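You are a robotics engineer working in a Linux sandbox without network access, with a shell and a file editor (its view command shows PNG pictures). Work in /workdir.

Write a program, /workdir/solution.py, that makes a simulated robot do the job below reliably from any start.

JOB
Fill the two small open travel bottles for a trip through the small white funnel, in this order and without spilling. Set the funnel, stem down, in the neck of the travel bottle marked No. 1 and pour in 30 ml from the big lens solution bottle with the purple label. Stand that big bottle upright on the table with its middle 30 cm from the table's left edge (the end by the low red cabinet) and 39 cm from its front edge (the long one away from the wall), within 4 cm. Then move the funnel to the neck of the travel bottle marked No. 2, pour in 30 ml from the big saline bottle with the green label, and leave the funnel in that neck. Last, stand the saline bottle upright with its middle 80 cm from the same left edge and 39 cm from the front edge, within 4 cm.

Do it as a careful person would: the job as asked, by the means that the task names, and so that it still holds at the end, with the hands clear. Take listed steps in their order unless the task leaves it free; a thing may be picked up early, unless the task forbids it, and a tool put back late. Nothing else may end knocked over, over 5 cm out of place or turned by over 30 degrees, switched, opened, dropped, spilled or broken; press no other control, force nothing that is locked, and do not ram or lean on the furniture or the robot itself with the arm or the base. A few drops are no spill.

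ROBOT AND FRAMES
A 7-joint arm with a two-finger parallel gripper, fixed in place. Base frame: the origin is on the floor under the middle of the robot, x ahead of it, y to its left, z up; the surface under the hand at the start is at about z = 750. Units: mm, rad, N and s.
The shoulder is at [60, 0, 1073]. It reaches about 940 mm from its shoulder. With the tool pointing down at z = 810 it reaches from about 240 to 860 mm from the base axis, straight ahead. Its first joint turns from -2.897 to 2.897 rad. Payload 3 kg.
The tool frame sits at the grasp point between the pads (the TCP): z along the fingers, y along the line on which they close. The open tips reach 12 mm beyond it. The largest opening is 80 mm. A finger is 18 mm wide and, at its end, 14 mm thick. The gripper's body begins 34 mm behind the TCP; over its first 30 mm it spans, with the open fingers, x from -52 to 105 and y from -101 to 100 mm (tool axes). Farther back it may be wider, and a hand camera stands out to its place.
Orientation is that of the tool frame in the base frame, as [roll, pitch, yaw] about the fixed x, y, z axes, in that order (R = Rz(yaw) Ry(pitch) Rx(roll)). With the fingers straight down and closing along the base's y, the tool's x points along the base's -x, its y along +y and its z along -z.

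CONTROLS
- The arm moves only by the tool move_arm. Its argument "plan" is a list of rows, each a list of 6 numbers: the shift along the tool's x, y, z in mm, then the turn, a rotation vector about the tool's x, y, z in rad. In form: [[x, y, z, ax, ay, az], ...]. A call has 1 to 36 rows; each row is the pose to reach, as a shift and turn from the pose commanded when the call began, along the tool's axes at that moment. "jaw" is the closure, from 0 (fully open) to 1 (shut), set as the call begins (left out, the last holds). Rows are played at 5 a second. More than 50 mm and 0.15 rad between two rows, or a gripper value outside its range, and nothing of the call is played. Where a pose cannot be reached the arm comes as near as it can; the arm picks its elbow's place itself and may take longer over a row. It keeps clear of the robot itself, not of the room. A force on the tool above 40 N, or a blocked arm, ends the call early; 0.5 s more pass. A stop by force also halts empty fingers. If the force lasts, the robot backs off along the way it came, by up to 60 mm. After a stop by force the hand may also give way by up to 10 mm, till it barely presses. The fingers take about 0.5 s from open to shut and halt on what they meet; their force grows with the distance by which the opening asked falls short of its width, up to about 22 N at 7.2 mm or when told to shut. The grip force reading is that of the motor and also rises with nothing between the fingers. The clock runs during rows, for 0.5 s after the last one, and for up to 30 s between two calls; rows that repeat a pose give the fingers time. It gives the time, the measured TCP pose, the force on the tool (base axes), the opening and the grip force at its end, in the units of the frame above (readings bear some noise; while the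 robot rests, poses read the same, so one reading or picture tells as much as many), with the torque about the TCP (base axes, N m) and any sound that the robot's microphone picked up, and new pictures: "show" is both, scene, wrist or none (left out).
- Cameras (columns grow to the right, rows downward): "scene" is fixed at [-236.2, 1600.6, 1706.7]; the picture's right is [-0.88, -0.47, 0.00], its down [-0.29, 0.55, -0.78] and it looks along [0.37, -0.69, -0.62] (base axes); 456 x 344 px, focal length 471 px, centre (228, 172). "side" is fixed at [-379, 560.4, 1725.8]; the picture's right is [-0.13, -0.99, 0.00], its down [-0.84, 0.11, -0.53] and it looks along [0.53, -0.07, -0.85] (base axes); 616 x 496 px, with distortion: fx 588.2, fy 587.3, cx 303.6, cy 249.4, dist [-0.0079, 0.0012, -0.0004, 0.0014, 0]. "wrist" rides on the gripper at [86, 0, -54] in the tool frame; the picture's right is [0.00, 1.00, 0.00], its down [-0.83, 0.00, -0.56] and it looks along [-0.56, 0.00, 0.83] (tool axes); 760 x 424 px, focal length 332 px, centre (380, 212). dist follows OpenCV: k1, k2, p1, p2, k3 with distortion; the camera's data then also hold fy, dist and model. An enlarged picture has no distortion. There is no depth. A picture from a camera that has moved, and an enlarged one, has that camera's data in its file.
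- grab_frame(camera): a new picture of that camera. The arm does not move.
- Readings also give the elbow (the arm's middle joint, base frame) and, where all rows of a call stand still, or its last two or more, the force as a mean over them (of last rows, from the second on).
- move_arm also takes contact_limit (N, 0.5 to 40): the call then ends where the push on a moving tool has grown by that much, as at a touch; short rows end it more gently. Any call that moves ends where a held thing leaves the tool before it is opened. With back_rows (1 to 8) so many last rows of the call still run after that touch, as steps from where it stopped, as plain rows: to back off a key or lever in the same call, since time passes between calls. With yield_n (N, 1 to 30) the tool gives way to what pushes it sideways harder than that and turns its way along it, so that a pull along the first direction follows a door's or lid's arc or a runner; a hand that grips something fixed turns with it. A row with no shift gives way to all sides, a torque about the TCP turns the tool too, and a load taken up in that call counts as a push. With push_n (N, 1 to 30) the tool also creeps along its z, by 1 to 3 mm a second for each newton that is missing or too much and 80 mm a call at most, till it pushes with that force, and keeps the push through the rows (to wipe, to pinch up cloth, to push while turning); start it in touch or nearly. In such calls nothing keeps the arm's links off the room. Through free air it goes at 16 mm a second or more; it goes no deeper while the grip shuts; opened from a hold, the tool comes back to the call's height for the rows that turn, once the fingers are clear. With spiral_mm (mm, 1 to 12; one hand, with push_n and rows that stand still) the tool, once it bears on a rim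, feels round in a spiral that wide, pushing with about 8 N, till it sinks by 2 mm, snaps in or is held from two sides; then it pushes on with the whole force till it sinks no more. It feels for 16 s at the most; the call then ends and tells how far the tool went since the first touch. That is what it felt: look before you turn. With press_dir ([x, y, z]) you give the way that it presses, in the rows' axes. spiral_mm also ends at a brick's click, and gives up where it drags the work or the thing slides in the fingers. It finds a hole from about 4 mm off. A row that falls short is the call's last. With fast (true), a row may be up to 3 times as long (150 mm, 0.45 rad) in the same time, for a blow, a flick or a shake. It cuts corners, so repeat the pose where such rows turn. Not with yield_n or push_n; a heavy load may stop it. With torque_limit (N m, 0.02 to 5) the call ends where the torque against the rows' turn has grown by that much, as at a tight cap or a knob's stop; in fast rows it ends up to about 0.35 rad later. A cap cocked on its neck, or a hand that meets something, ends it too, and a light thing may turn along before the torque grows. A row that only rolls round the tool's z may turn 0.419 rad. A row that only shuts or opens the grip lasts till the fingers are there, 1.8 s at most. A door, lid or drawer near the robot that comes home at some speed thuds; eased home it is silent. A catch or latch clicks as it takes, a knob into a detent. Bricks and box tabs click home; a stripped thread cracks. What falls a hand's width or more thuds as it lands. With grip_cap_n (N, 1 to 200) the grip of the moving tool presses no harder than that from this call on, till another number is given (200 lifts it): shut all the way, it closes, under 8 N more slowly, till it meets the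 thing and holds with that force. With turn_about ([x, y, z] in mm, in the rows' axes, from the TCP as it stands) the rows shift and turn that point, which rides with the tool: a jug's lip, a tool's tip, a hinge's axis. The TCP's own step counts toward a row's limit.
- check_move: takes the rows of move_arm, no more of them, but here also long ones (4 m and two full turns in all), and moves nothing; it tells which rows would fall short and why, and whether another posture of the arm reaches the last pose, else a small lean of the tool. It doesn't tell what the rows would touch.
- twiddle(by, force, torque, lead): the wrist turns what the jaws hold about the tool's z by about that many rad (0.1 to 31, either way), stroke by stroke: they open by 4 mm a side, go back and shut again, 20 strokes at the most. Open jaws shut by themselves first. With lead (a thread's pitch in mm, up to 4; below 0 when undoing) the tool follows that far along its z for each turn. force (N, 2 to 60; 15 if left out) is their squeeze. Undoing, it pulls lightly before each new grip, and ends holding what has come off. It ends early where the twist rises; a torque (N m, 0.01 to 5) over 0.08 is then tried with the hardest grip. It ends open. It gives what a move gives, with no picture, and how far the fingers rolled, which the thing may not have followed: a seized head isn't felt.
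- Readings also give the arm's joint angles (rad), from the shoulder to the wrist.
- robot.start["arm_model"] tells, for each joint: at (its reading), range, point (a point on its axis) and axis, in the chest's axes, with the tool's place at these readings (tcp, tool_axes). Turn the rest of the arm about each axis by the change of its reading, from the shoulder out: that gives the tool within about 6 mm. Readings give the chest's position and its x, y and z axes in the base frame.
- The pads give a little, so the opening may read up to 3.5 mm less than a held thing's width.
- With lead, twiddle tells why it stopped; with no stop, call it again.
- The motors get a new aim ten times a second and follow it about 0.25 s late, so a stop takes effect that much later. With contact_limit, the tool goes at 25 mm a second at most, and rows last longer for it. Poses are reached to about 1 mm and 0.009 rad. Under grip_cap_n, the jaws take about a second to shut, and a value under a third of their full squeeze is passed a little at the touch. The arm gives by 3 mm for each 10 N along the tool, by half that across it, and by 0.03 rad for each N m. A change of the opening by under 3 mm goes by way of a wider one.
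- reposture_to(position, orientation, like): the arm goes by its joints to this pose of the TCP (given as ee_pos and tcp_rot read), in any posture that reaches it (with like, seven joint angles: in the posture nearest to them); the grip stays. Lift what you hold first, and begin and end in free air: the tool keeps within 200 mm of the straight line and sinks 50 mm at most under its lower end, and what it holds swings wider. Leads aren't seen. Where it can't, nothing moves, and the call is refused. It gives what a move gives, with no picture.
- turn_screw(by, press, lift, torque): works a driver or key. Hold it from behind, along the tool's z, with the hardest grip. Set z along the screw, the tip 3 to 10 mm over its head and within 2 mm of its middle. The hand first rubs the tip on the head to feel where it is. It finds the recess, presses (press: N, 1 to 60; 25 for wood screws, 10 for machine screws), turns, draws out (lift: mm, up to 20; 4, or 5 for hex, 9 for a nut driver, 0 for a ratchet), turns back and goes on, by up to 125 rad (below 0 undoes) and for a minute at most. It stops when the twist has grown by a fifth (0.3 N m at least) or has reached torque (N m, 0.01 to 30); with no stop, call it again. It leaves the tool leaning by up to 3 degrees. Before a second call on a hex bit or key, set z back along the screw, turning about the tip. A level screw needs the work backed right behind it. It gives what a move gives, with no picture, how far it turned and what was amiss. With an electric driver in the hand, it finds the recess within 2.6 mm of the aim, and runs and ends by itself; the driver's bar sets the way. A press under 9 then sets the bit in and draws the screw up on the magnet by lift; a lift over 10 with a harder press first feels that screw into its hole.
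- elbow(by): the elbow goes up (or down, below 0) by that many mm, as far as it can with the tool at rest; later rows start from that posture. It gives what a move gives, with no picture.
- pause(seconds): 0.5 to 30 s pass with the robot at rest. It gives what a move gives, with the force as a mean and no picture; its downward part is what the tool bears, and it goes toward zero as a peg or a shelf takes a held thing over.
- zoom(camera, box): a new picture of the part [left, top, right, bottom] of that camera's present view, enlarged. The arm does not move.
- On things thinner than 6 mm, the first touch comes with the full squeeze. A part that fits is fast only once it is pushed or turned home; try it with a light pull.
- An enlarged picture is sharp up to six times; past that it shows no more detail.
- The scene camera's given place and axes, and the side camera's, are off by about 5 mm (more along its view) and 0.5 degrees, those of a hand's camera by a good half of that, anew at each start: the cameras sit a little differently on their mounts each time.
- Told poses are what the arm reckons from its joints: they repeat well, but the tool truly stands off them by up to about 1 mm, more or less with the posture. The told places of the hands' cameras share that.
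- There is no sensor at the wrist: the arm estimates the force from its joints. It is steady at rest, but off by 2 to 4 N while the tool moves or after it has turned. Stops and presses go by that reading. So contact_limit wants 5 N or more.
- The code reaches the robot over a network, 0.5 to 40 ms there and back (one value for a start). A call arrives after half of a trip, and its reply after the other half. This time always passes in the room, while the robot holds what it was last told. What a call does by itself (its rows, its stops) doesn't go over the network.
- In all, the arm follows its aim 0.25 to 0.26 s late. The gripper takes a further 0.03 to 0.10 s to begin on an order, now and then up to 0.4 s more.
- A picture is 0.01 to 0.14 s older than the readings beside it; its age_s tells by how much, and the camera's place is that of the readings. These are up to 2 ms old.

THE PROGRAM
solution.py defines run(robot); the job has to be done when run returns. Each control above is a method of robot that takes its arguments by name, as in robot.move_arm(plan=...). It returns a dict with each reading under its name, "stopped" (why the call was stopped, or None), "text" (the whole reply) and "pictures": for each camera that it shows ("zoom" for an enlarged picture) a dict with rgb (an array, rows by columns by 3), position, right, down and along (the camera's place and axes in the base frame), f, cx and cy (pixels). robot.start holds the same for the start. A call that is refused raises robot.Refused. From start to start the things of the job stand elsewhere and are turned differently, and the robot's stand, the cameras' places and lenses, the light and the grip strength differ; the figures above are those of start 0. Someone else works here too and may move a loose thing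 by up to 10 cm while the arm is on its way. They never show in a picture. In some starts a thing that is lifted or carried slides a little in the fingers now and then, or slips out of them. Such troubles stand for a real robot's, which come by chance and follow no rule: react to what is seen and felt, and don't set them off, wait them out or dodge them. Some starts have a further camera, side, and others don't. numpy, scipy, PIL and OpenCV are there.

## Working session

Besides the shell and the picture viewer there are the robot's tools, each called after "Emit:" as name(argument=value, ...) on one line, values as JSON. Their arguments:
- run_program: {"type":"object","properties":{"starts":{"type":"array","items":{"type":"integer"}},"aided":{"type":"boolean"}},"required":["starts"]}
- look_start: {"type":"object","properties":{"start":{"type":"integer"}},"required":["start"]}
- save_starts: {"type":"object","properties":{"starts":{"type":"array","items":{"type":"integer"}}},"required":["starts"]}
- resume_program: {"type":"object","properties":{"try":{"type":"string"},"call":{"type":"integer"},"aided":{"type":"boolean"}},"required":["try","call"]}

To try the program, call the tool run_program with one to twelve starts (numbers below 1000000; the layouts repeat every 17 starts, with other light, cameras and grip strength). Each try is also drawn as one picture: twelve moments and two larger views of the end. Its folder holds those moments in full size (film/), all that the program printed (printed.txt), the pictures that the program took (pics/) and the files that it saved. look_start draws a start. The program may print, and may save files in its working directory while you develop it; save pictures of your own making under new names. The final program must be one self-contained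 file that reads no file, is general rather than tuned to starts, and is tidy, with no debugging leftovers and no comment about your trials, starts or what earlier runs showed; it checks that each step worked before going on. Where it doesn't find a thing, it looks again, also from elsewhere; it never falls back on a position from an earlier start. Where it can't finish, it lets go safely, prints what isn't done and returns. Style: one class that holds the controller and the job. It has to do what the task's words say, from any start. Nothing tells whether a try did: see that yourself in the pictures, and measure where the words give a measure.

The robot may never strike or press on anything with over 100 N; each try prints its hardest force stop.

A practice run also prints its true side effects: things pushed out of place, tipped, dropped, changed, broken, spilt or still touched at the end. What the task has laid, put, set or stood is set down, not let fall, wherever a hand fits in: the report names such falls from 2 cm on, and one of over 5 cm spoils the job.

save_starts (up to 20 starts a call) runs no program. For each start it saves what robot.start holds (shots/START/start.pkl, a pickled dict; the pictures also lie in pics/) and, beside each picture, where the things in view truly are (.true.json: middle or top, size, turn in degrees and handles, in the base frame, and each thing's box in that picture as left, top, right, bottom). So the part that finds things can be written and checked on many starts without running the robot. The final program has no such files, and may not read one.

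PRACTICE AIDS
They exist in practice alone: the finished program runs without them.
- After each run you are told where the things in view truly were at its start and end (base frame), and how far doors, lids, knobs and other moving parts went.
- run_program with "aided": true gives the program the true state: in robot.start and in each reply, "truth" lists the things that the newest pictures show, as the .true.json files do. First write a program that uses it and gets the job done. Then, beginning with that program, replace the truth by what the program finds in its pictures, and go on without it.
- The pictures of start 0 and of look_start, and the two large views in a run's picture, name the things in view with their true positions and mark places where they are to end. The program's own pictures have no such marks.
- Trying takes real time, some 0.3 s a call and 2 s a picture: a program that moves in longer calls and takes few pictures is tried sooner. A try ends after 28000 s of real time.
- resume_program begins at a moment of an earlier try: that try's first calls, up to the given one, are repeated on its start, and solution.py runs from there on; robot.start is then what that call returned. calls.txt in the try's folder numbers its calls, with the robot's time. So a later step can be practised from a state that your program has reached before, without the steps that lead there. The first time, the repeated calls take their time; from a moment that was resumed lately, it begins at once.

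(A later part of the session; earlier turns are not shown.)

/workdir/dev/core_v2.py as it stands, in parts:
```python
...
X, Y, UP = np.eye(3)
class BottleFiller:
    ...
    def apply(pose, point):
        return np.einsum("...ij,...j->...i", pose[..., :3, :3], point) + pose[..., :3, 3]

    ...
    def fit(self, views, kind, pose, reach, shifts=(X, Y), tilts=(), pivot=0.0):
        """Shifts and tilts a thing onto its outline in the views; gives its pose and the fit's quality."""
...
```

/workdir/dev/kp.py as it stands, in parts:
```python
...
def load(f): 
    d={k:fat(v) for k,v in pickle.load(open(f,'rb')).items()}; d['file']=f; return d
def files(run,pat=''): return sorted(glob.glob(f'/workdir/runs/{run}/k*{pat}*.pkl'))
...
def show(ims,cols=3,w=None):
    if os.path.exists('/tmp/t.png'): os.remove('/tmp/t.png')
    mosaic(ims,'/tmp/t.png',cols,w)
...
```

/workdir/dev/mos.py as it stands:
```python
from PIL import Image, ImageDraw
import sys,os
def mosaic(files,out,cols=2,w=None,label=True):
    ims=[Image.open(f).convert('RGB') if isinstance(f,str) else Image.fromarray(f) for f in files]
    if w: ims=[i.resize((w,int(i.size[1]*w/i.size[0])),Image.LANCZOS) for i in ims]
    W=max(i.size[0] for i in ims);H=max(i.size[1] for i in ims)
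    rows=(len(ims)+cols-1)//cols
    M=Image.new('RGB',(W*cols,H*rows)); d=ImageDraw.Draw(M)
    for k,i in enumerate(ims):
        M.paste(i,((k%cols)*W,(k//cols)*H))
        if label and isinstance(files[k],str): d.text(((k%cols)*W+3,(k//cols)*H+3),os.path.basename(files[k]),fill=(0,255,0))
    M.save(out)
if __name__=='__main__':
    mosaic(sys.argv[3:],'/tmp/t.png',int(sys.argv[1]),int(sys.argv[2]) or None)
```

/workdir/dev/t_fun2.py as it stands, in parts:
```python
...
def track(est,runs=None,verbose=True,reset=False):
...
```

```bash
cd /workdir/dev; sed -i 's#PYTHONPATH=/workdir/dev #PYTHONPATH=/workdir/dev:$PYTHONPATH #' py
./py <<'E' > /tmp/a.txt &
from t_fun2 import *
track(est,['020_start21','26','27','28','29','30','31','32'],False)
E
./py <<'E' > /tmp/b.txt
from t_fun2 import *
track(est,['33','34','017_start1','017_start3','017_start21','23','24','25'])
E
wait; cat /tmp/a.txt /tmp/b.txt
```

```text
mean [-0.28  0.02  0.13  0.76] sd [0.39 0.08 0.2  0.05] bad 9 137 qmin [0.59 0.6  0.63 0.64 0.65] t 0.20
_start33 26:1.0,0.5,52.5 q75 | 33:1.0,0.5,52.4 q83 | 36:1.0,0.6,52.5 q83 | 38:1.2,0.5,52.4 q79 | 40:1.1,0.5,52.4 q82 | 42:1.1,0.5,52.4 q80 | 48:1.1,0.5,52.4 q83 | 51:1.2,0.6,52.4 q83 | 53:1.3,0.6,52.4 q80 | 55:1.2,0.5,52.4 q82 | 153:1.4,0.5,52.5 q81 | 268:1.5,0.5,52.5 q80 | 387:1.8,0.6,52.4 q82 | 486:1.9,0.6,52.5 q88 | 594:2.0,0.6,52.4 q79 | 707:2.1,0.5,52.4 q80 | 807:2.5,0.5,52.3 q75 | 922:2.5,0.5,52.4 q77 | 1041:2.5,0.7,52.4 q79 | 1169:2.1,0.5,52.5 q75? | 1263:2.4,0.6,52.4 q77 | 1488:-0.1,0.5,52.7 q67?
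_start34 41:0.1,0.8,52.4 q72 | 48:-0.3,0.7,52.5 q71 | 51:-0.6,0.9,52.6 q68! | 53:-0.6,0.9,52.6 q68 | 55:-0.7,0.8,52.7 q72? | 57:-0.7,0.8,52.7 q70? | 64:-0.3,0.8,52.5 q74 | 67:-0.4,0.9,52.6 q77 | 69:-0.4,0.8,52.6 q75 | 71:-0.4,0.8,52.6 q72? | 236:-0.2,0.8,52.6 q72 | 398:-0.1,0.9,52.7 q75 | 560:0.3,1.0,52.8 q73 | 719:0.2,0.9,52.8 q67? | 881:0.4,1.0,52.9 q76 | 1045:1.2,1.0,52.9 q72 | 1220:1.2,1.1,53.0 q75 | 1361:1.6,1.1,53.0 q73! | 1515:2.1,1.1,53.0 q70 | 1689:2.3,1.2,53.1 q71 | 1842:2.8,1.2,53.0 q69
_start1 37:0.2,0.5,52.4 q70 | 44:0.3,0.5,52.4 q62 | 47:0.2,0.5,52.5 q63 | 49:0.2,0.5,52.5 q63 | 51:-0.0,0.5,52.6 q61 | 53:-0.1,0.5,52.6 q61 | 55:-0.1,0.5,52.6 q61? | 59:0.3,0.5,52.3 q59 | 136:0.6,-1.8,51.7 q73 | 143:0.3,-2.0,51.9 q86? | 146:0.4,-2.0,51.9 q82? | 148:0.4,-2.0,51.9 q85? | 150:0.4,-2.0,51.9 q82 | 152:0.3,-2.0,51.9 q81 | 154:0.3,-2.0,51.9 q82 | 158:0.3,-2.0,51.9 q75
_start3 29:0.1,0.8,52.5 q74 | 36:0.2,0.7,52.4 q75 | 39:0.2,0.7,52.4 q77 | 41:0.2,0.7,52.5 q78? | 43:0.2,0.7,52.5 q77 | 45:0.2,0.7,52.5 q74 | 50:0.2,0.7,52.5 q73 | 53:0.2,0.8,52.4 q76 | 55:0.2,0.8,52.4 q74? | 57:0.1,0.7,52.5 q75 | 67:0.1,0.7,52.5 q75? | 76:0.1,0.7,52.5 q73 | 83:0.3,0.7,52.5 q70 | 93:0.5,0.7,52.4 q67 | 100:0.5,0.7,52.4 q70 | 195:-0.5,0.1,52.6 q71 | 207:-1.5,-1.8,53.0 q72 | 217:-1.4,-1.8,53.0 q74? | 224:-1.6,-1.8,52.9 q70? | 234:-1.5,-1.8,53.0 q74? | 241:-1.5,-1.7,53.0 q69?
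_start21 29:-0.2,0.3,52.8 q75 | 36:-0.2,0.1,52.9 q76 | 39:-0.2,0.1,52.9 q81 | 41:-0.2,0.1,52.9 q81 | 43:-0.2,0.1,52.9 q80 | 45:-0.2,0.1,52.9 q75 | 47:-0.2,0.1,52.9 q76 | 53:-0.2,0.1,52.9 q75 | 56:-0.2,0.1,52.9 q81 | 58:-0.2,0.1,52.9 q82 | 66:-0.2,0.1,52.9 q77 | 180:0.6,-0.1,53.0 q75 | 192:0.6,-0.1,53.0 q77 | 204:0.9,-0.0,52.9 q77 | 213:0.4,0.1,53.1 q70 | 227:0.4,0.1,53.1 q68 | 239:0.4,0.1,53.1 q71 | 251:0.6,0.1,53.1 q70 | 263:0.6,0.1,53.1 q80 | 274:0.6,0.1,53.1 q78 | 286:0.8,0.0,53.0 q78
_start23 41:0.1,1.1,51.9 q76 | 48:0.0,1.0,51.8 q72? | 51:0.0,1.0,51.8 q71? | 53:0.0,1.0,51.8 q72? | 55:0.0,1.0,51.8 q74? | 57:0.0,1.0,51.8 q71? | 63:0.0,1.0,51.8 q75? | 66:0.0,1.0,51.8 q74? | 68:0.5,1.3,51.6 q68? | 70:0.5,1.3,51.6 q66? | 79:0.5,1.3,51.7 q68? | 84:0.5,1.3,51.7 q68? | 88:0.5,1.3,51.7 q65! | 225:-1.6,1.0,52.9 q78 | 235:-1.6,0.8,52.9 q77 | 239:-1.7,1.0,52.9 q78 | 243:-1.7,1.4,52.8 q79 | 249:-1.6,1.4,52.8 q73
_start24 37:0.2,-0.4,52.0 q66 | 44:0.6,-4.8,52.9 q71 | 47:0.5,-4.8,52.8 q68? | 49:0.5,-4.8,53.0 q71? | 51:0.4,-4.9,53.0 q69? | 53:0.4,-4.9,53.0 q67! | 59:0.4,-4.8,53.0 q72? | 62:0.5,-4.7,52.9 q68? | 64:0.5,-4.7,52.9 q67? | 66:0.3,-4.8,53.0 q67 | 74:0.9,-4.9,52.9 q61? | 185:-0.4,2.3,52.5 q75 | 191:-0.5,2.4,52.6 q78 | 202:-0.5,2.4,52.6 q79 | 212:1.2,4.0,52.6 q77 | 219:1.1,5.3,53.1 q78 | 230:1.1,5.3,53.1 q79 | 236:1.1,5.3,53.1 q78
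_start25 26:0.2,0.4,51.9 q80 | 33:0.1,0.4,51.9 q84! | 36:0.1,0.4,51.9 q84 | 38:0.1,0.6,51.9 q82! | 40:0.2,0.5,51.9 q81 | 42:0.2,0.4,51.9 q82 | 44:0.2,0.4,51.9 q82 | 50:-0.2,0.7,51.9 q79! | 53:0.1,0.6,51.7 q79! | 55:0.1,0.6,51.7 q78 | 57:0.1,0.6,51.7 q78 | 59:0.1,0.6,51.7 q77 | 61:0.1,0.6,51.7 q77 | 65:0.1,0.6,51.7 q74! | 166:0.1,0.2,52.0 q78 | 173:0.4,0.2,52.0 q75 | 176:0.4,0.2,51.9 q77 | 178:0.4,0.2,51.9 q75? | 180:0.4,0.2,51.9 q73? | 182:0.0,0.1,52.1 q71? | 184:0.3,0.2,52.0 q73? | 188:0.9,0.1,51.8 q65?
mean [-0.24  0.02  0.13  0.76] sd [0.41 0.09 0.27 0.05] bad 9 119 qmin [0.59 0.61 0.61 0.62 0.63] t 0.19
```

```bash
cd /workdir/dev; ./py <<'E'
from kp import *
import core_v2
O=core_v2.BottleFiller(_r) if 0 else None
import kp
O=core_v2.BottleFiller(kp._r)
R={}
for run in ['020_start%d'%s for s in (26,27,28,29,30,31,32,33)]:
    for f in files(run,'fit_funnel'):
        d=pickle.load(open(f,'rb'))
        if d['held']=='funnel': continue
        t=[t for t in d['truth'] if t['name']=='small funnel']
        if not t: continue
        d=load(f); v=d['view']; zoom=v['f']>400
        key=('close' if d['held'] is None else 'far')
        row=[]
        for b in (O,B):
            if key=='close': p,q=b.fit([v],'funnel',d['before'],8,(X,Y,UP),(X,Y),56)
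            else: p,q=b.fit([v],'funnel',d['before'],2)
            e=B.apply(p,28*UP)-t[0]['centre']; row+=[q,np.linalg.norm(e),np.degrees(np.arccos(min(1,p[2,2])))-t[0]['tilt']]
        R.setdefault(key,[]).append(row)
        if key=='close' or min(row[0],row[3])<.5: print(run,d['n'],key,np.array(row),t[0]['tilt'])
for k,r in R.items(): r=np.array(r); print(k,len(r),'mean',r.mean(0),'p5',np.percentile(r,5,axis=0),'max',r.max(0))
E
```

```text
020_start26 22 close [0.83 1.61 4.22 0.85 1.02 0.15] 0
020_start26 24 close [0.73 0.91 0.36 0.81 0.99 0.13] 0
020_start26 85 close [0.91 1.24 0.31 0.89 1.39 0.42] 0
020_start26 200 close [0.8  1.8  3.98 0.8  1.58 1.38] 0
020_start26 202 close [0.79 1.59 0.67 0.75 1.33 0.34] 0
020_start26 250 close [0.82 1.8  3.51 0.81 1.63 1.12] 1
020_start27 29 close [0.85 3.04 2.09 0.8  2.24 1.87] 0
020_start27 31 close [0.8  2.03 0.55 0.79 1.6  0.37] 0
020_start27 66 close [0.83 2.85 2.72 0.86 2.55 0.22] 1
020_start27 132 close [0.86 1.84 3.61 0.82 1.45 1.33] 0
020_start27 134 close [0.8  1.79 1.51 0.76 1.15 0.38] 0
020_start27 167 close [0.85 2.78 4.03 0.88 2.18 0.95] 0
020_start27 179 far [0.63 1.9  0.   0.48 1.85 0.  ] 0
020_start27 179 far [0.63 1.9  0.   0.48 1.83 0.  ] 0
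020_start27 191 far [0.63 1.97 0.   0.48 1.8  0.  ] 0
020_start27 191 far [0.63 1.97 0.   0.48 1.8  0.  ] 0
020_start27 203 far [0.64 1.93 0.   0.49 1.77 0.  ] 0
020_start27 203 far [0.64 1.94 0.   0.49 1.77 0.  ] 0
020_start28 25 close [0.93 1.11 0.48 0.85 0.8  0.37] 0
020_start28 27 close [0.88 1.14 0.48 0.82 0.55 0.29] 0
020_start28 327 close [0.82 2.04 3.65 0.82 1.74 0.95] 2
020_start28 494 far [0.68 3.84 0.   0.5  3.96 0.  ] 0
020_start28 494 far [0.68 3.92 0.   0.5  3.92 0.  ] 0
020_start28 506 far [0.66 4.14 0.   0.48 4.09 0.  ] 0
020_start28 506 far [0.66 4.18 0.   0.48 4.07 0.  ] 0
020_start28 518 far [0.67 3.7  0.   0.49 3.6  0.  ] 0
020_start28 518 far [0.67 3.69 0.   0.49 3.62 0.  ] 0
020_start28 544 close [0.85 1.21 3.88 0.83 1.74 1.56] 0
020_start28 546 close [0.76 0.51 0.97 0.78 0.47 0.45] 0
020_start28 607 close [0.82 1.76 4.48 0.87 0.43 0.29] 0
020_start29 35 close [0.84 2.85 4.85 0.79 2.05 3.8 ] 0
020_start29 37 close [0.76 1.46 0.52 0.76 1.46 0.41] 0
020_start29 397 close [ 0.89  1.36 -0.46  0.88  1.45 -0.5 ] 2
020_start29 487 close [ 0.89  1.33  0.41  0.86  1.29 -0.41] 2
020_start29 489 close [ 0.83  0.75 -0.04  0.8   1.23 -0.66] 2
020_start29 524 close [ 0.95  0.6  -0.48  0.9   0.63 -0.34] 1
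020_start30 23 close [0.94 1.27 0.27 0.92 1.03 0.26] 0
020_start30 25 close [0.88 1.31 0.33 0.89 0.97 0.29] 0
020_start30 157 close [0.87 1.83 2.7  0.84 0.86 0.26] 1
020_start30 247 close [0.83 1.32 3.17 0.81 1.05 1.39] 0
020_start30 249 close [0.83 0.97 0.59 0.84 0.89 0.24] 0
020_start30 286 close [ 0.97  1.36 -0.27  0.94  0.93 -0.01] 2
020_start30 301 far [ 0.58  1.61 -2.    0.44  1.42 -2.  ] 2
020_start30 301 far [ 0.58  1.6  -2.    0.44  1.41 -2.  ] 2
020_start30 313 far [ 0.59  1.26 -2.    0.45  1.62 -2.  ] 2
020_start30 313 far [ 0.59  1.26 -2.    0.45  1.64 -2.  ] 2
020_start30 325 far [ 0.61  1.62 -2.    0.44  1.44 -2.  ] 2
020_start30 325 far [ 0.61  1.62 -2.    0.44  1.48 -2.  ] 2
020_start30 337 far [ 0.6   0.79 -2.    0.45  1.11 -2.  ] 2
020_start30 337 far [ 0.6   0.78 -2.    0.45  1.11 -2.  ] 2
020_start30 379 far [ 0.58  3.02 -2.    0.44  3.54 -2.  ] 2
020_start30 379 far [ 0.58  3.02 -2.    0.44  3.46 -2.  ] 2
020_start30 391 far [ 0.59  2.71 -2.    0.46  3.88 -2.  ] 2
020_start30 391 far [ 0.59  2.71 -2.    0.46  3.88 -2.  ] 2
020_start31 51 close [0.93 1.26 0.54 0.87 1.   0.41] 0
020_start31 53 close [0.9  1.11 0.44 0.83 0.89 0.33] 0
020_start31 84 close [0.88 1.27 0.8  0.84 1.07 0.49] 1
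020_start31 162 close [0.84 1.21 3.42 0.82 1.17 1.42] 0
020_start31 164 close [0.76 1.23 1.11 0.74 0.63 0.47] 0
020_start31 199 close [0.9  1.25 1.11 0.9  1.08 0.79] 0
020_start31 259 far [0.61 3.48 0.   0.48 2.88 0.  ] 0
020_start31 259 far [0.61 3.48 0.   0.48 2.89 0.  ] 0
020_start31 271 far [0.61 3.41 0.   0.49 3.01 0.  ] 0
020_start31 271 far [0.61 3.4  0.   0.49 2.94 0.  ] 0
020_start31 283 far [0.61 3.75 0.   0.5  3.41 0.  ] 0
020_start31 283 far [0.61 3.74 0.   0.5  3.41 0.  ] 0
020_start31 295 far [0.6  2.94 0.   0.48 2.45 0.  ] 0
020_start31 295 far [0.6  2.94 0.   0.48 2.46 0.  ] 0
020_start31 307 far [0.59 3.31 0.   0.49 2.9  0.  ] 0
020_start31 307 far [0.6  3.3  0.   0.49 2.92 0.  ] 0
020_start32 29 close [0.95 2.12 0.42 0.93 1.81 0.27] 0
020_start32 31 close [0.9  2.06 0.35 0.91 1.58 0.38] 0
020_start32 402 close [0.84 1.65 1.57 0.82 0.87 0.24] 1
020_start32 495 close [0.86 2.46 1.55 0.87 1.81 0.75] 0
020_start32 497 close [0.8  1.43 0.   0.84 1.33 0.12] 0
020_start32 1042 close [ 0.84  1.13  2.17  0.89  1.11 -0.05] 1
020_start33 19 close [0.82 1.01 4.45 0.85 1.37 0.33] 0
020_start33 21 close [0.73 1.27 0.46 0.83 1.33 0.27] 0
020_start33 1345 close [ 0.82  1.13  2.21  0.84  1.33 -0.27] 1
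020_start33 1423 close [0.82 1.15 3.39 0.83 1.48 1.21] 0
020_start33 1425 close [0.8  1.43 1.15 0.82 1.79 0.42] 0
020_start33 1498 close [0.8  1.31 1.79 0.8  1.29 1.59] 0
close 48 mean [0.84 1.52 1.67 0.84 1.28 0.55] p5 [ 0.76  0.81 -0.19  0.76  0.58 -0.39] max [0.97 3.04 4.85 0.94 2.55 3.8 ]
far 302 mean [ 0.77  2.38 -0.46  0.61  2.32 -0.46] p5 [ 0.59  0.98 -2.    0.48  0.93 -2.  ] max [0.98 6.04 0.   0.86 6.03 0.  ]
```

```bash
cd /workdir; grep -n "" runs/020_start31/log.txt | grep -vE "(digit|purple|reposture)" | awk -F'[][ ]' '{print}' | sed -n '/^[0-9]*:\[19[3-9] /,/^[0-9]*:\[4[0-9][0-9] /p' | grep -vE "fit funnel|fit small|best|Traceback|File|\^\^" | cut -d: -f2- | cut -c1-175 | head -120
```

```text
[193 364s] held funnel q 74 75 75 75 49 74 grip [-3.6  0.4 54.1] swing 1.2 d 1.9 tilt 1.3 | err [ 1.3  1.2 -1. ] 0
[195 366s] grip 0 49.7 5.0 at [515.6  31.3 866.2] [0.1, 0.8, 1.0]
[196 368s] grip 53.7 53.5 0.1 at [515.5  31.3 866.2] [0.0, 1.2, 0.8]
[197 369s] grip 80 79.7 0.0 at [515.5  31.3 866.2] [0.4, 0.8, 1.1]
[199 372s]   truth small funnel [517.  32. 833.] yaw -178.0 tilt 0
[201 379s]   truth waste beaker [ 811. -425.  797.] yaw -90.0 tilt 0
[201 379s] fit big 1 q 0.57 moved [0.8 0.  0. ] tilt 0.0 | err [0.6 0.6 0.6] 0
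[203 382s] fit big 1 q 0.52 moved [-0.3 -0.2  0. ] tilt 0.0 | err [0.3 0.4 0.6] 0
[205 384s] fit big 1 q 0.74 moved [ 0.3 -0.3  0. ] tilt 0.0 | err [0.6 0.2 0.6] 0
[206 386s] grip 0 66.7 24.2 at [470.5 -87.9 838. ] [4.6, 0.9, 3.8]
[208 390s] held big q 64 64 60 65 52 58 grip [-88.8   1.4   6.6] swing 0.2 d 2.1 tilt 0.7 | err [-1.3  2.  -1.3] 0
[211 396s] held big q 77 80 70 77 62 75 grip [-88.    0.8   4.2] swing 0.6 d 2.6 tilt 10.1 | err [ 0.2  0.3 -0.5] 9
[211 396s] level 103.48 q 0.38 -> 346.6
[213 398s] held big q 80 80 70 78 64 75 grip [-88.    0.8   4.2] swing 0.6 d 0.0 tilt 10.1 | err [ 1.2  0.3 -0.5] 9
[213 398s] level 103.46 q 0.38 -> 346.6
[215 400s] held big q 80 80 70 80 63 76 grip [-88.    0.9   4.2] swing 0.7 d 0.1 tilt 10.2 | err [ 1.2  0.4 -0.6] 9
[215 400s] level 103.40 q 0.39 -> 346.4
    self.dose(small)
    volume, moved = self.gauge(way)
    raise RuntimeError(f"the level in the {self.held} is not seen")
RuntimeError: the level in the saline bottle is not seen

[218 407s] held big q 86 86 86 86 74 72 grip [-87.9   0.9   4.6] swing 0.3 d 0.4 tilt 0.3 | err [-0.4  0.5  0.2] 1
[220 410s] held big q 90 90 79 83 80 74 grip [-87.9   0.9   4.6] swing 0.3 d 0.0 tilt 0.2 | err [-0.1 -0.2 -0.3] 0
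[221 414s] STOP move_arm stopped in row 16: the force on the tool changed by as much as was asked; the commanded pose now lies on the row's line, as far along as the tool got 
[222 414s] held big q 92 92 82 84 82 74 grip [-87.9   0.9   4.6] swing 0.3 d 0.0 tilt 0.3 | err [ 0.4 -0.4 -0.3] 1
[223 416s] grip 0 66.7 5.0 at [ 654.8 -151.3  838.3] [2.4, -0.6, -1.7]
[224 417s] grip 70.7 70.8 0.1 at [ 654.8 -151.3  838.3] [1.4, -0.6, -0.9]
[225 419s] grip 80 79.7 0.0 at [ 654.8 -151.3  838.3] [1.1, -0.8, -0.9]
[228 424s]   truth kitchen scale [ 626. -605.  759.] yaw -90.0 tilt 0
[228 424s] fit big 1 q 0.78 moved [0.7 1.3 0. ] tilt 0.0 | err [-0.3 -0.2  0.6] 0
[229 426s] grip 80 79.7 0.0 at [ 626.8 -236.6  927.1] [-0.5, -1.8, -1.9]
[244 452s] fit big 6 q 0.77 moved [-1.3  2.1  0. ] tilt 0.0 | err [-0.4  0.7  0.6] 0
[244 452s] fit big 6 q 0.74 moved [-0.7 -0.8  0. ] tilt 0.0 | err [-0.3  0.8  0.6] 0
[244 452s] FOUND True {'cupp': [552.0, 144.0, 0.0], 'trav1': [425.0, 264.0, 0.0], 'trav2': [621.0, 251.0, 0.0], 'lense': [301.0, 391.0, 0.0], 'funnl': [621.0, 251.0, 57.0], 's
[249 468s] fit big 1 q 0.74 moved [ 0.4 -0.9  0. ] tilt 0.0 | err [ 0.  -0.2  0.6] 0
[251 471s] fit big 1 q 0.67 moved [-0.1 -0.2  0. ] tilt 0.0 | err [-0.1 -0.4  0.6] 0
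[253 473s] fit big 1 q 0.88 moved [0.1 0.  0. ] tilt 0.0 | err [ 0.  -0.4  0.6] 0
[254 475s] grip 0 65.5 24.5 at [ 656.7 -150.1  838.4] [-0.9, -3.0, -2.6]
[256 479s] held big q 83 83 82 83 76 68 grip [-88.2  -0.2   4.1] swing 0.5 d 0.4 tilt 0.5 | err [0.  0.  0.2] 0
[259 484s] held big q 94 94 94 94 82 94 grip [-88.2  -0.    4.1] swing 0.5 d 0.2 tilt 9.9 | err [ 0.5  0.3 -0.3] 10
[259 484s] level 104.02 q 0.64 -> 348.5
[260 484s] level 1.06 q 0.15 -> 0.0
[260 484s] FILL 0.0 given 0.0
[260 484s] pour [75. 60.] -1.0 vol 348.5 amount 17.2 offset -1.20
[263 494s] held big q 88 88 88 88 66 62 grip [-88.3  -0.4   4.4] swing 0.4 d 0.5 tilt 65.4 | err [-0.2 -0.2  0.3] 65
[268 514s]   rec 2.1:72.0 3.1:76.1 3.4:76.1 10.1:76.1 10.7:71.5 model 17.0
[271 520s] held big q 94 94 94 94 82 72 grip [-88.2   0.1   4.2] swing 0.5 d 0.5 tilt 10.0 | err [-0.4 -0.1 -0.3] 10
[271 520s] level 98.25 q 0.77 -> 329.1
[272 520s] level 24.79 q 0.37 -> 19.9
[272 520s] FILL 19.4 given 19.4
[272 520s] pour [75. 60.] -1.0 vol 329.1 amount 6.5 offset -1.09
[275 531s] held big q 85 85 85 85 62 71 grip [-88.4  -0.5   4.3] swing 0.5 d 0.6 tilt 67.5 | err [-0.6  0.5 -0.3] 67
[280 546s]   rec 2.2:74.0 3.2:77.3 3.5:77.3 5.0:77.3 5.6:73.0 model 6.7
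[283 552s] held big q 90 90 90 90 74 76 grip [-93.    0.4   5.1] swing 0.3 d 4.8 tilt 9.4 | err [ 0.5  0.5 -0.3] 9
[283 552s] level 96.25 q 0.69 -> 322.3
[284 552s] level 33.50 q 0.36 -> 27.1
[284 552s] FILL 26.1 given 26.1
[284 552s] pour [75. 60.] -1.0 vol 322.3 amount 2.8 offset -1.09
[287 563s] held big q 88 88 88 87 78 55 grip [-100.     0.4    7.3] swing -0.6 d 7.3 tilt 67.7 | err [-0.3  0.1  0.1] 68
[292 578s]   rec 2.1:74.8 3.1:77.3 3.4:77.3 4.7:77.3 5.3:72.7 model 2.7
[295 583s] held big q 90 90 83 90 80 73 grip [-100.     0.1    6.5] swing -0.3 d 0.8 tilt 10.0 | err [ 0.1 -0.1  0.3] 10
[295 583s] level 96.07 q 0.72 -> 321.7
[296 583s] level 33.90 q 0.56 -> 27.5
[296 583s] FILL 27.1 given 26.7
[296 583s] pour [75. 60.] -1.0 vol 321.7 amount 2.3 offset -1.36
[299 595s] held big q 87 87 87 87 78 58 grip [-100.     0.3    6.5] swing -0.1 d 0.3 tilt 68.5 | err [-0.8 -0.1  0.3] 68
[304 609s]   rec 2.2:74.8 3.2:77.6 3.5:77.6 4.3:77.6 4.9:73.2 model 2.2
[307 615s] held big q 89 89 89 89 79 62 grip [-102.5    0.2    5.8] swing 0.9 d 2.6 tilt 10.5 | err [-0.5 -0.7  0.5] 10
[307 615s] level 95.52 q 0.72 -> 319.9
[308 615s] level 35.61 q 0.38 -> 28.9
[308 615s] FILL 28.6 given 28.6
    self.serve(*order)
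    self.dose(small)
    raise RuntimeError(f"the {self.held} has slid too far in the fingers")
RuntimeError: the saline bottle has slid too far in the fingers

[311 619s] held big q 88 88 80 87 79 71 grip [-102.5    0.4    6.8] swing 0.4 d 1.0 tilt 0.3 | err [ 0.5  0.4 -0.2] 1
[313 622s] held big q 90 90 90 90 79 75 grip [-102.5    0.4    6.8] swing 0.4 d 0.0 tilt 0.2 | err [0.5 0.  0.4] 0
[314 625s] STOP move_arm stopped in row 15: the force on the tool changed by as much as was asked; the commanded pose now lies on the row's line, as far along as the tool got 
[315 625s] held big q 89 89 77 89 79 74 grip [-102.5    0.3    7.3] swing 0.1 d 0.5 tilt 0.4 | err [ 0.2 -0.2 -0.2] 1
[316 627s] grip 0 65.3 4.5 at [ 655.4 -154.3  853. ] [1.3, 0.9, 0.9]
[317 629s] grip 69.3 69.4 0.0 at [ 655.4 -154.3  853. ] [1.8, 1.5, 0.9]
[318 630s] grip 80 79.9 0.0 at [ 655.4 -154.3  852.9] [1.6, 1.5, 0.6]
[321 635s] fit big 1 q 0.73 moved [0.6 0.6 0. ] tilt 0.0 | err [0.6 0.1 0.6] 0
[322 637s] grip 80 79.9 0.1 at [ 644.9 -243.8  942.2] [2.1, 1.2, -1.8]
[333 658s] fit big 5 q 0.76 moved [2.  1.4 0. ] tilt 0.0 | err [-0.   0.9  0.6] 0
[333 658s] fit big 5 q 0.75 moved [-0.9 -0.5  0. ] tilt 0.0 | err [-0.6  1.   0.6] 0
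[333 658s] FOUND True {'cupp': [552.0, 144.0, 0.0], 'trav1': [425.0, 264.0, 0.0], 'trav2': [621.0, 252.0, 0.0], 'lense': [301.0, 391.0, 0.0], 'funnl': [621.0, 251.0, 57.0], 's
[338 674s] fit big 1 q 0.72 moved [ 0.3 -0.6  0. ] tilt 0.0 | err [0.3 0.3 0.6] 0
[340 677s] fit big 1 q 0.62 moved [-0.  -0.2  0. ] tilt 0.0 | err [0.3 0.  0.6] 0
[342 679s] fit big 1 q 0.87 moved [-0.3 -0.1  0. ] tilt 0.0 | err [ 0.  -0.1  0.6] 0
[343 681s] grip 0 66.2 24.4 at [ 656.6 -151.5  838.8] [1.8, 1.7, -2.1]
    self.see_held()
    try: v=super().see_held(*e)
    raise RuntimeError(f"the {self.held} is not seen in the fingers")
RuntimeError: the saline bottle is not seen in the fingers

[347 688s] grip 80 79.9 0.1 at [ 657.  -151.3  969. ] [2.1, 0.2, -2.7]
[350 694s]   truth saline bottle [ 765. -152.  784.] yaw -90.0 tilt 90
[358 709s] fit big 5 q 0.77 moved [-0.7 -0.5  0. ] tilt 0.0 | err [-0.4  1.1  0.6] 0
[358 709s] FOUND False {'cupp': [552.0, 144.0, 0.0], 'trav1': [425.0, 264.0, 0.0], 'trav2': [621.0, 252.0, 0.0], 'lense': [301.0, 391.0, 0.0], 'funnl': [621.0, 251.0, 57.0]}
[371 734s] fit big 11 q 0.76 moved [-0.7 -0.3  0. ] tilt 0.0 | err [-0.4  1.2  0.6] 0
[371 734s] fit big 11 q 0.60 moved [-0.8 -1.5  0. ] tilt 0.0 | err [  44.5 -271.8   44.6] 90
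[371 734s] FOUND True {'cupp': [552.0, 144.0, 0.0], 'trav1': [425.0, 264.0, 0.0], 'trav2': [620.0, 251.0, 0.0], 'lense': [300.0, 391.0, 0.0], 'funnl': [621.0, 251.0, 57.0], 's
    raise RuntimeError(f"there is no free way to {what}")
RuntimeError: there is no free way to grasp the saline bottle

[373 741s] grip 80 79.9 0.0 at [ 558.    39.5 1060.1] [-7.6, -1.0, -6.3]
[386 767s] fit big 6 q 0.75 moved [-0.8 -0.7  0. ] tilt 0.0 | err [-0.4  0.9  0.6] 0
[386 767s] fit big 6 q 0.60 moved [-1.  -0.8  0. ] tilt 0.0 | err [  44.3 -271.1   44.6] 90
[386 767s] FOUND True {'cupp': [552.0, 144.0, 0.0], 'trav1': [425.0, 264.0, 0.0], 'trav2': [621.0, 250.0, 0.0], 'lense': [301.0, 391.0, 0.0], 'funnl': [620.0, 251.0, 57.0], 's
    raise RuntimeError(f"there is no free way to {what}")
RuntimeError: there is no free way to grasp the saline bottle

[388 773s] grip 80 79.9 0.0 at [ 558.5   35.3 1059.7] [-7.4, -0.9, -5.2]
[399 795s] fit big 5 q 0.77 moved [-0.5 -0.3  0. ] tilt 0.0 | err [-0.2  1.3  0.6] 0
[399 795s] fit big 5 q 0.31 moved [ 1.6 -1.8  0. ] tilt 0.0 | err [-45.4  -0.2  44.6] 90
[399 795s] FOUND True {'cupp': [552.0, 144.0, 0.0], 'trav1': [425.0, 264.0, 0.0], 'trav2': [620.0, 251.0, 0.0], 'lense': [300.0, 391.0, 0.0], 'funnl': [621.0, 251.0, 57.0], 's
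[403 806s]   truth lens case [ 776. -325.  768.] yaw -90.0 tilt 0
```

```bash
cd /workdir; grep -E "^ *34[0-9]" runs/020_start31/calls.txt | cut -c1-260; ls runs/020_start31 | grep -v pkl; grep -E "^ *(8[6-9]|9[0-9]) " runs/020_start26/calls.txt | cut -c1-200;  sed -n '/^\[8[6-9] /,/^\[19[0-9] /p' runs/020_start26/log.txt | grep -vE "fit funnel|fit small|best|Traceback|File|\^\^|digit|purple" | cut -c1-175 | head -40
```

```text
340 676.8 s grab_frame
341 679.0 s move_arm
342 679.0 s grab_frame
343 680.8 s move_arm
344 684.6 s move_arm
345 684.6 s grab_frame
346 686.4 s pause
347 688.3 s move_arm
348 690.1 s move_arm
349 694.5 s move_arm
calls.txt
film
film.png
log.txt
pics
printed.txt
solution.py
state.txt
86 117.0 s move_arm
87 119.2 s reposture_to
88 121.3 s reposture_to
89 123.8 s move_arm
90 123.8 s grab_frame
91 127.0 s move_arm
92 127.0 s grab_frame
93 129.2 s move_arm
94 129.2 s grab_frame
95 131.0 s move_arm
96 134.0 s move_arm
97 135.5 s pause
98 137.5 s move_arm
99 139.6 s move_arm
```

```bash
cd /workdir; sed -n '/^\[85 /,/^\[19[0-9] /p' runs/020_start26/log.txt | grep -vE "fit funnel|fit small|best|Traceback|File|\^\^|digit|purple" | cut -c1-175 | head -40; ls runs/020_start31/pics | sed -n '150,175p'; ls runs/020_start31/film | head -20; cat runs/020_start31/printed.txt | head -30
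```

```text
[85 113s]   truth small funnel [280. 694. 836.] yaw 163.0 tilt 0
[90 124s] fit big 1 q 0.77 moved [0.5 0.3 0. ] tilt 0.0 | err [-0.3  0.1  0.5] 0
[92 127s] fit big 1 q 0.75 moved [-0.4 -0.4  0. ] tilt 0.0 | err [-0.7 -0.3  0.5] 0
[94 129s] fit big 1 q 0.84 moved [0.4 0.3 0. ] tilt 0.0 | err [-0.3  0.   0.5] 0
[95 131s] grip 0 66.4 37.3 at [185.  761.  838.8] [2.4, -1.7, -1.8]
[96 134s] STOP move_arm stopped in row 13: the held thing left the tool; the commanded pose is now the measured one [1.9, -1.6, -0.2] 0.0
    self.play(self.between(self.tool, goal, shares ** 2 * (3 - 2 * shares)), **options)
    (self.note if "contact_limit" in options else self.check)(reply)
    raise RuntimeError(f"the arm was stopped: {reply['stopped']}")
RuntimeError: the arm was stopped: stopped in row 13: the held thing left the tool; the commanded pose is now the measured one

[98 138s] grip 80 79.4 0.0 at [184.8 760.7 948.6] [2.4, -2.2, -2.6]
[103 145s]   truth lens solution bottle [181. 781. 828.] yaw 123.0 tilt 0
[113 163s] fit big 6 q 0.66 moved [ 0.2 -1.4  0. ] tilt 0.0 | err [-0.8 -0.4  0.5] 0
[113 163s] fit big 6 q 0.62 moved [-1.2 -0.8  0. ] tilt 0.0 | err [-0.2  0.1  0.5] 0
[113 163s] FOUND True {'cupp': [554.0, 143.0, 0.0], 'salie': [749.0, 283.0, 0.0], 'trav1': [412.0, 322.0, 0.0], 'trav2': [598.0, 329.0, 0.0], 'funnl': [411.0, 322.0, 57.0], 'l
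[115 171s] fit big 1 q 0.76 moved [0.2 0.1 0. ] tilt 0.0 | err [-0.   0.2  0.5] 0
[117 174s] fit big 1 q 0.73 moved [-0.3 -0.2  0. ] tilt 0.0 | err [-0.3  0.   0.5] 0
[119 177s]   truth artificial flower pot [ 375. 1144.  848.] yaw -45.0 tilt 0
[119 177s] fit big 1 q 0.84 moved [0.4 0.1 0. ] tilt 0.0 | err [0.  0.1 0.5] 0
[120 178s] grip 0 66.4 37.4 at [176.5 779.1 839.1] [1.7, -3.6, -1.6]
[122 182s] held big q 72 72 72 72 64 72 grip [-88.5  -0.4   4.4] swing 0.4 d 0.8 tilt 0.4 | err [0.2 0.  0.2] 0
[125 188s] held big q 81 81 80 80 57 65 grip [-88.5  -0.3   4. ] swing 0.6 d 0.4 tilt 9.6 | err [-0.1 -0.5  0. ] 9
[125 188s] level 86.61 q 0.87 -> 289.9
[126 188s] level 0.42 q 0.17 -> -0.5
[126 188s] FILL 0.0 given 0.0
[126 188s] pour [ 30. -60.] 1.0 vol 289.9 amount 17.2 offset -1.20
[129 199s] held big q 84 85 85 84 68 60 grip [-89.   -0.7   6.6] swing -0.8 d 2.7 tilt 70.5 | err [ 0.5 -0.7  0.3] 70
[134 219s]   rec 2.1:77.4 3.1:80.8 3.3:80.8 10.0:80.8 10.6:76.4 model 16.3
[137 225s] held big q 85 85 73 84 71 69 grip [-88.9  -0.7   6.5] swing -0.7 d 0.1 tilt 9.7 | err [-0.6 -0.8  0.6] 9
[137 225s] level 83.33 q 0.87 -> 278.9
[138 225s] level 13.43 q 0.04 -> 10.4
[138 225s] FILL 11.0 given 11.0
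[138 225s] pour [ 30. -60.] 1.0 vol 278.9 amount 11.1 offset -1.42
[141 237s] held big q 84 84 71 84 67 60 grip [-89.   -0.5   6.5] swing -0.7 d 0.1 tilt 72.1 | err [0.2 0.1 0.2] 72
[146 257s]   rec 2.2:78.4 3.2:81.4 3.4:81.4 10.1:81.4 10.7:77.0 model 10.1
[149 263s] held big q 85 85 75 85 71 70 grip [-88.9  -0.6   6.7] swing -0.8 d 0.2 tilt 9.7 | err [ 0.2 -0.4  0.1] 10
[149 263s] level 80.82 q 0.86 -> 270.5
[150 263s] level 23.90 q 0.26 -> 19.1
[150 263s] FILL 19.4 given 19.4
218_zoom.png
220_zoom.json
220_zoom.png
222_zoom.json
222_zoom.png
226_zoom.json
226_zoom.png
227_zoom.json
227_zoom.png
233_zoom.json
233_zoom.png
235_wrist.json
235_wrist.png
237_wrist.json
237_wrist.png
239_wrist.json
239_wrist.png
243_wrist.json
243_wrist.png
246_wrist.json
246_wrist.png
248_wrist.json
248_wrist.png
250_wrist.json
250_wrist.png
254_wrist.json
00_0s.png
01_47s.png
02_92s.png
03_117s.png
04_173s.png
05_259s.png
06_366s.png
07_506s.png
08_702s.png
09_821s.png
10_966s.png
11_1127s.png
Setback: the level in the saline bottle is not seen
Setback: the saline bottle has slid too far in the fingers
Setback: the saline bottle is not seen in the fingers
Setback: there is no free way to grasp the saline bottle
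Setback: there is no free way to grasp the saline bottle
Setback: the saline bottle is not where it was
Setback: the saline bottle is not where it was
Setback: there is no free way to grasp the saline bottle
Setback: there is no free way to grasp the saline bottle
Setback: the saline bottle is not where it was
Setback: there is no free way to grasp the saline bottle
Setback: the saline bottle is not where it was
Setback: there is no free way to grasp the saline bottle
Setback: there is no free way to grasp the saline bottle
Not done: travel bottle No. 2 has 29 of its 30 ml; the saline bottle is not at its place
filled [30.  28.6]
```

```bash
cd /workdir/dev; ls ../runs/020_start31/pics | wc -l; ./py <<'E'
from kp import *
import json
fs=files('020_start31','fit_big')
L=[(pickle.load(open(f,'rb'))['n'],f) for f in fs]
print([n for n,f in L if 330<n<360])
P=sorted(glob.glob('/workdir/runs/020_start31/pics/*.json'))
for p in P:
    j=json.load(open(p))
    if abs(j['position'][0]-657)<120 and abs(j['position'][1]+150)<120 and 'wrist' in p: print(p[-16:],np.round(j['position']),j.get('age_s'))
E
```

```text
418
[338, 340, 342]
s/011_wrist.json [ 564. -182. 1080.] 0.082
s/235_wrist.json [ 588. -186. 1004.] 0.103
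s/237_wrist.json [ 549. -154.  925.] 0.083
s/254_wrist.json [ 637. -204. 1053.] 0.1
s/256_wrist.json [ 638. -203.  940.] 0.093
s/258_wrist.json [ 638. -203.  924.] 0.105
s/279_wrist.json [ 649. -159. 1080.] 0.075
s/289_wrist.json [ 638. -250.  924.] 0.077
s/291_wrist.json [ 647. -204.  924.] 0.088
s/295_wrist.json [ 648. -203. 1054.] 0.08
s/298_wrist.json [ 636. -247. 1068.] 0.09
s/311_wrist.json [ 636. -248. 1068.] 0.101
s/324_wrist.json [ 637. -249. 1067.] 0.093
s/337_wrist.json [ 637. -247. 1080.] 0.093
s/350_wrist.json [ 637. -247. 1080.] 0.106
s/354_wrist.json [ 649. -208. 1067.] 0.092
s/356_wrist.json [ 649. -208.  954.] 0.085
s/358_wrist.json [ 650. -208.  939.] 0.103
s/385_wrist.json [ 657. -252.  924.] 0.089
s/387_wrist.json [ 656. -206.  924.] 0.077
s/390_wrist.json [ 657. -205. 1054.] 0.102
s/402_wrist.json [ 563. -183. 1080.] 0.097
s/415_wrist.json [ 716. -116. 1080.] 0.098
s/431_wrist.json [ 647. -160. 1078.] 0.091
s/451_wrist.json [ 570. -207. 1004.] 0.105
s/463_wrist.json [ 563. -182. 1080.] 0.089
s/469_wrist.json [ 570. -211. 1003.] 0.101
s/483_wrist.json [ 646. -161. 1079.] 0.082
s/510_wrist.json [ 643. -161. 1080.] 0.096
s/523_wrist.json [ 563. -183. 1078.] 0.098
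s/544_wrist.json [ 647. -161. 1079.] 0.077
s/575_wrist.json [ 564. -182. 1079.] 0.075
s/589_wrist.json [ 717. -115. 1082.] 0.099
s/604_wrist.json [ 646. -161. 1078.] 0.08
```

```bash
cd /workdir/dev; ./py <<'E'
from kp import *
from PIL import Image
ims=[np.array(Image.open(f'/workdir/runs/020_start31/pics/{n}_wrist.png').convert('RGB')) for n in (387,390,402)]+[np.array(Image.open('/workdir/runs/020_start31/film/08_702s.png').convert('RGB').resize((760,424)))]
show(ims,2,760)
E
```

```text
(no output)
```

View /tmp/t.png

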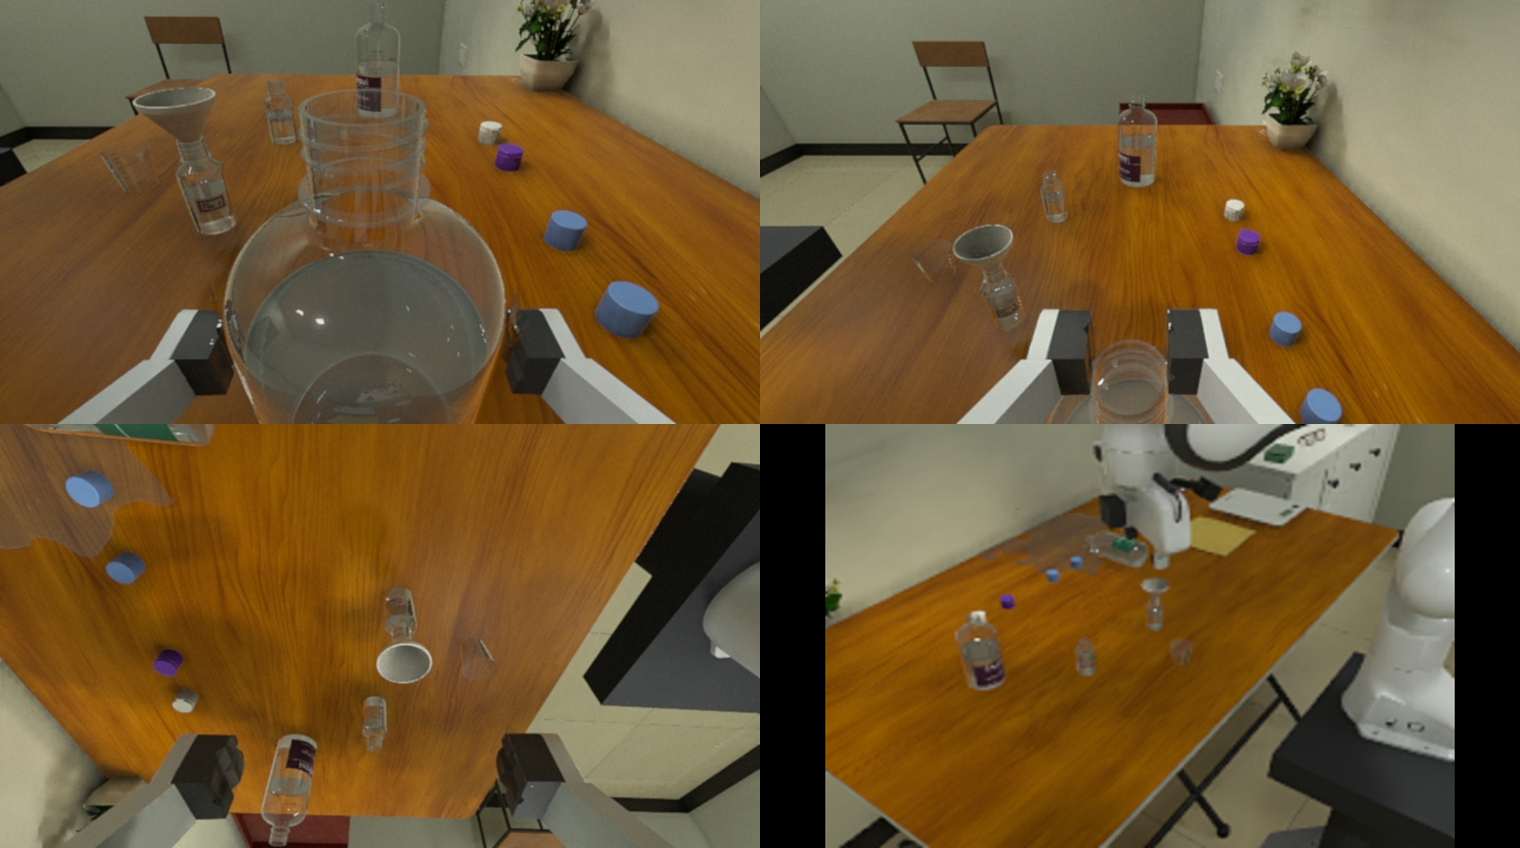

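```bash
cd /workdir/dev
./py <<'E'
from kp import *
ims=[]
for f in files('020_start31','level'):
    d=pickle.load(open(f,'rb'))
    if d['n'] in (211,259) and d['bore']>20:
        d=load(f); v=d['view']; ims.append(v['rgb'])
        g=v['smooth'][...,1]/v['smooth'][...,0]; ims.append(np.dstack([np.clip((g-.4)*350,0,255).astype(np.uint8)]*3))
show(ims,2,900)
E
grep -h "level .* q" ../runs/020_start*/log.txt | awk '$4>50{print $6}' | sort -n | uniq -c | head -20
```

```text
      2 0.38
      1 0.39
      1 0.44
      1 0.45
      1 0.48
      1 0.55
      1 0.59
      1 0.60
      1 0.62
      2 0.63
      1 0.64
      1 0.66
      1 0.67
      2 0.69
      1 0.70
      2 0.71
      6 0.72
      2 0.74
      5 0.75
      2 0.76
```

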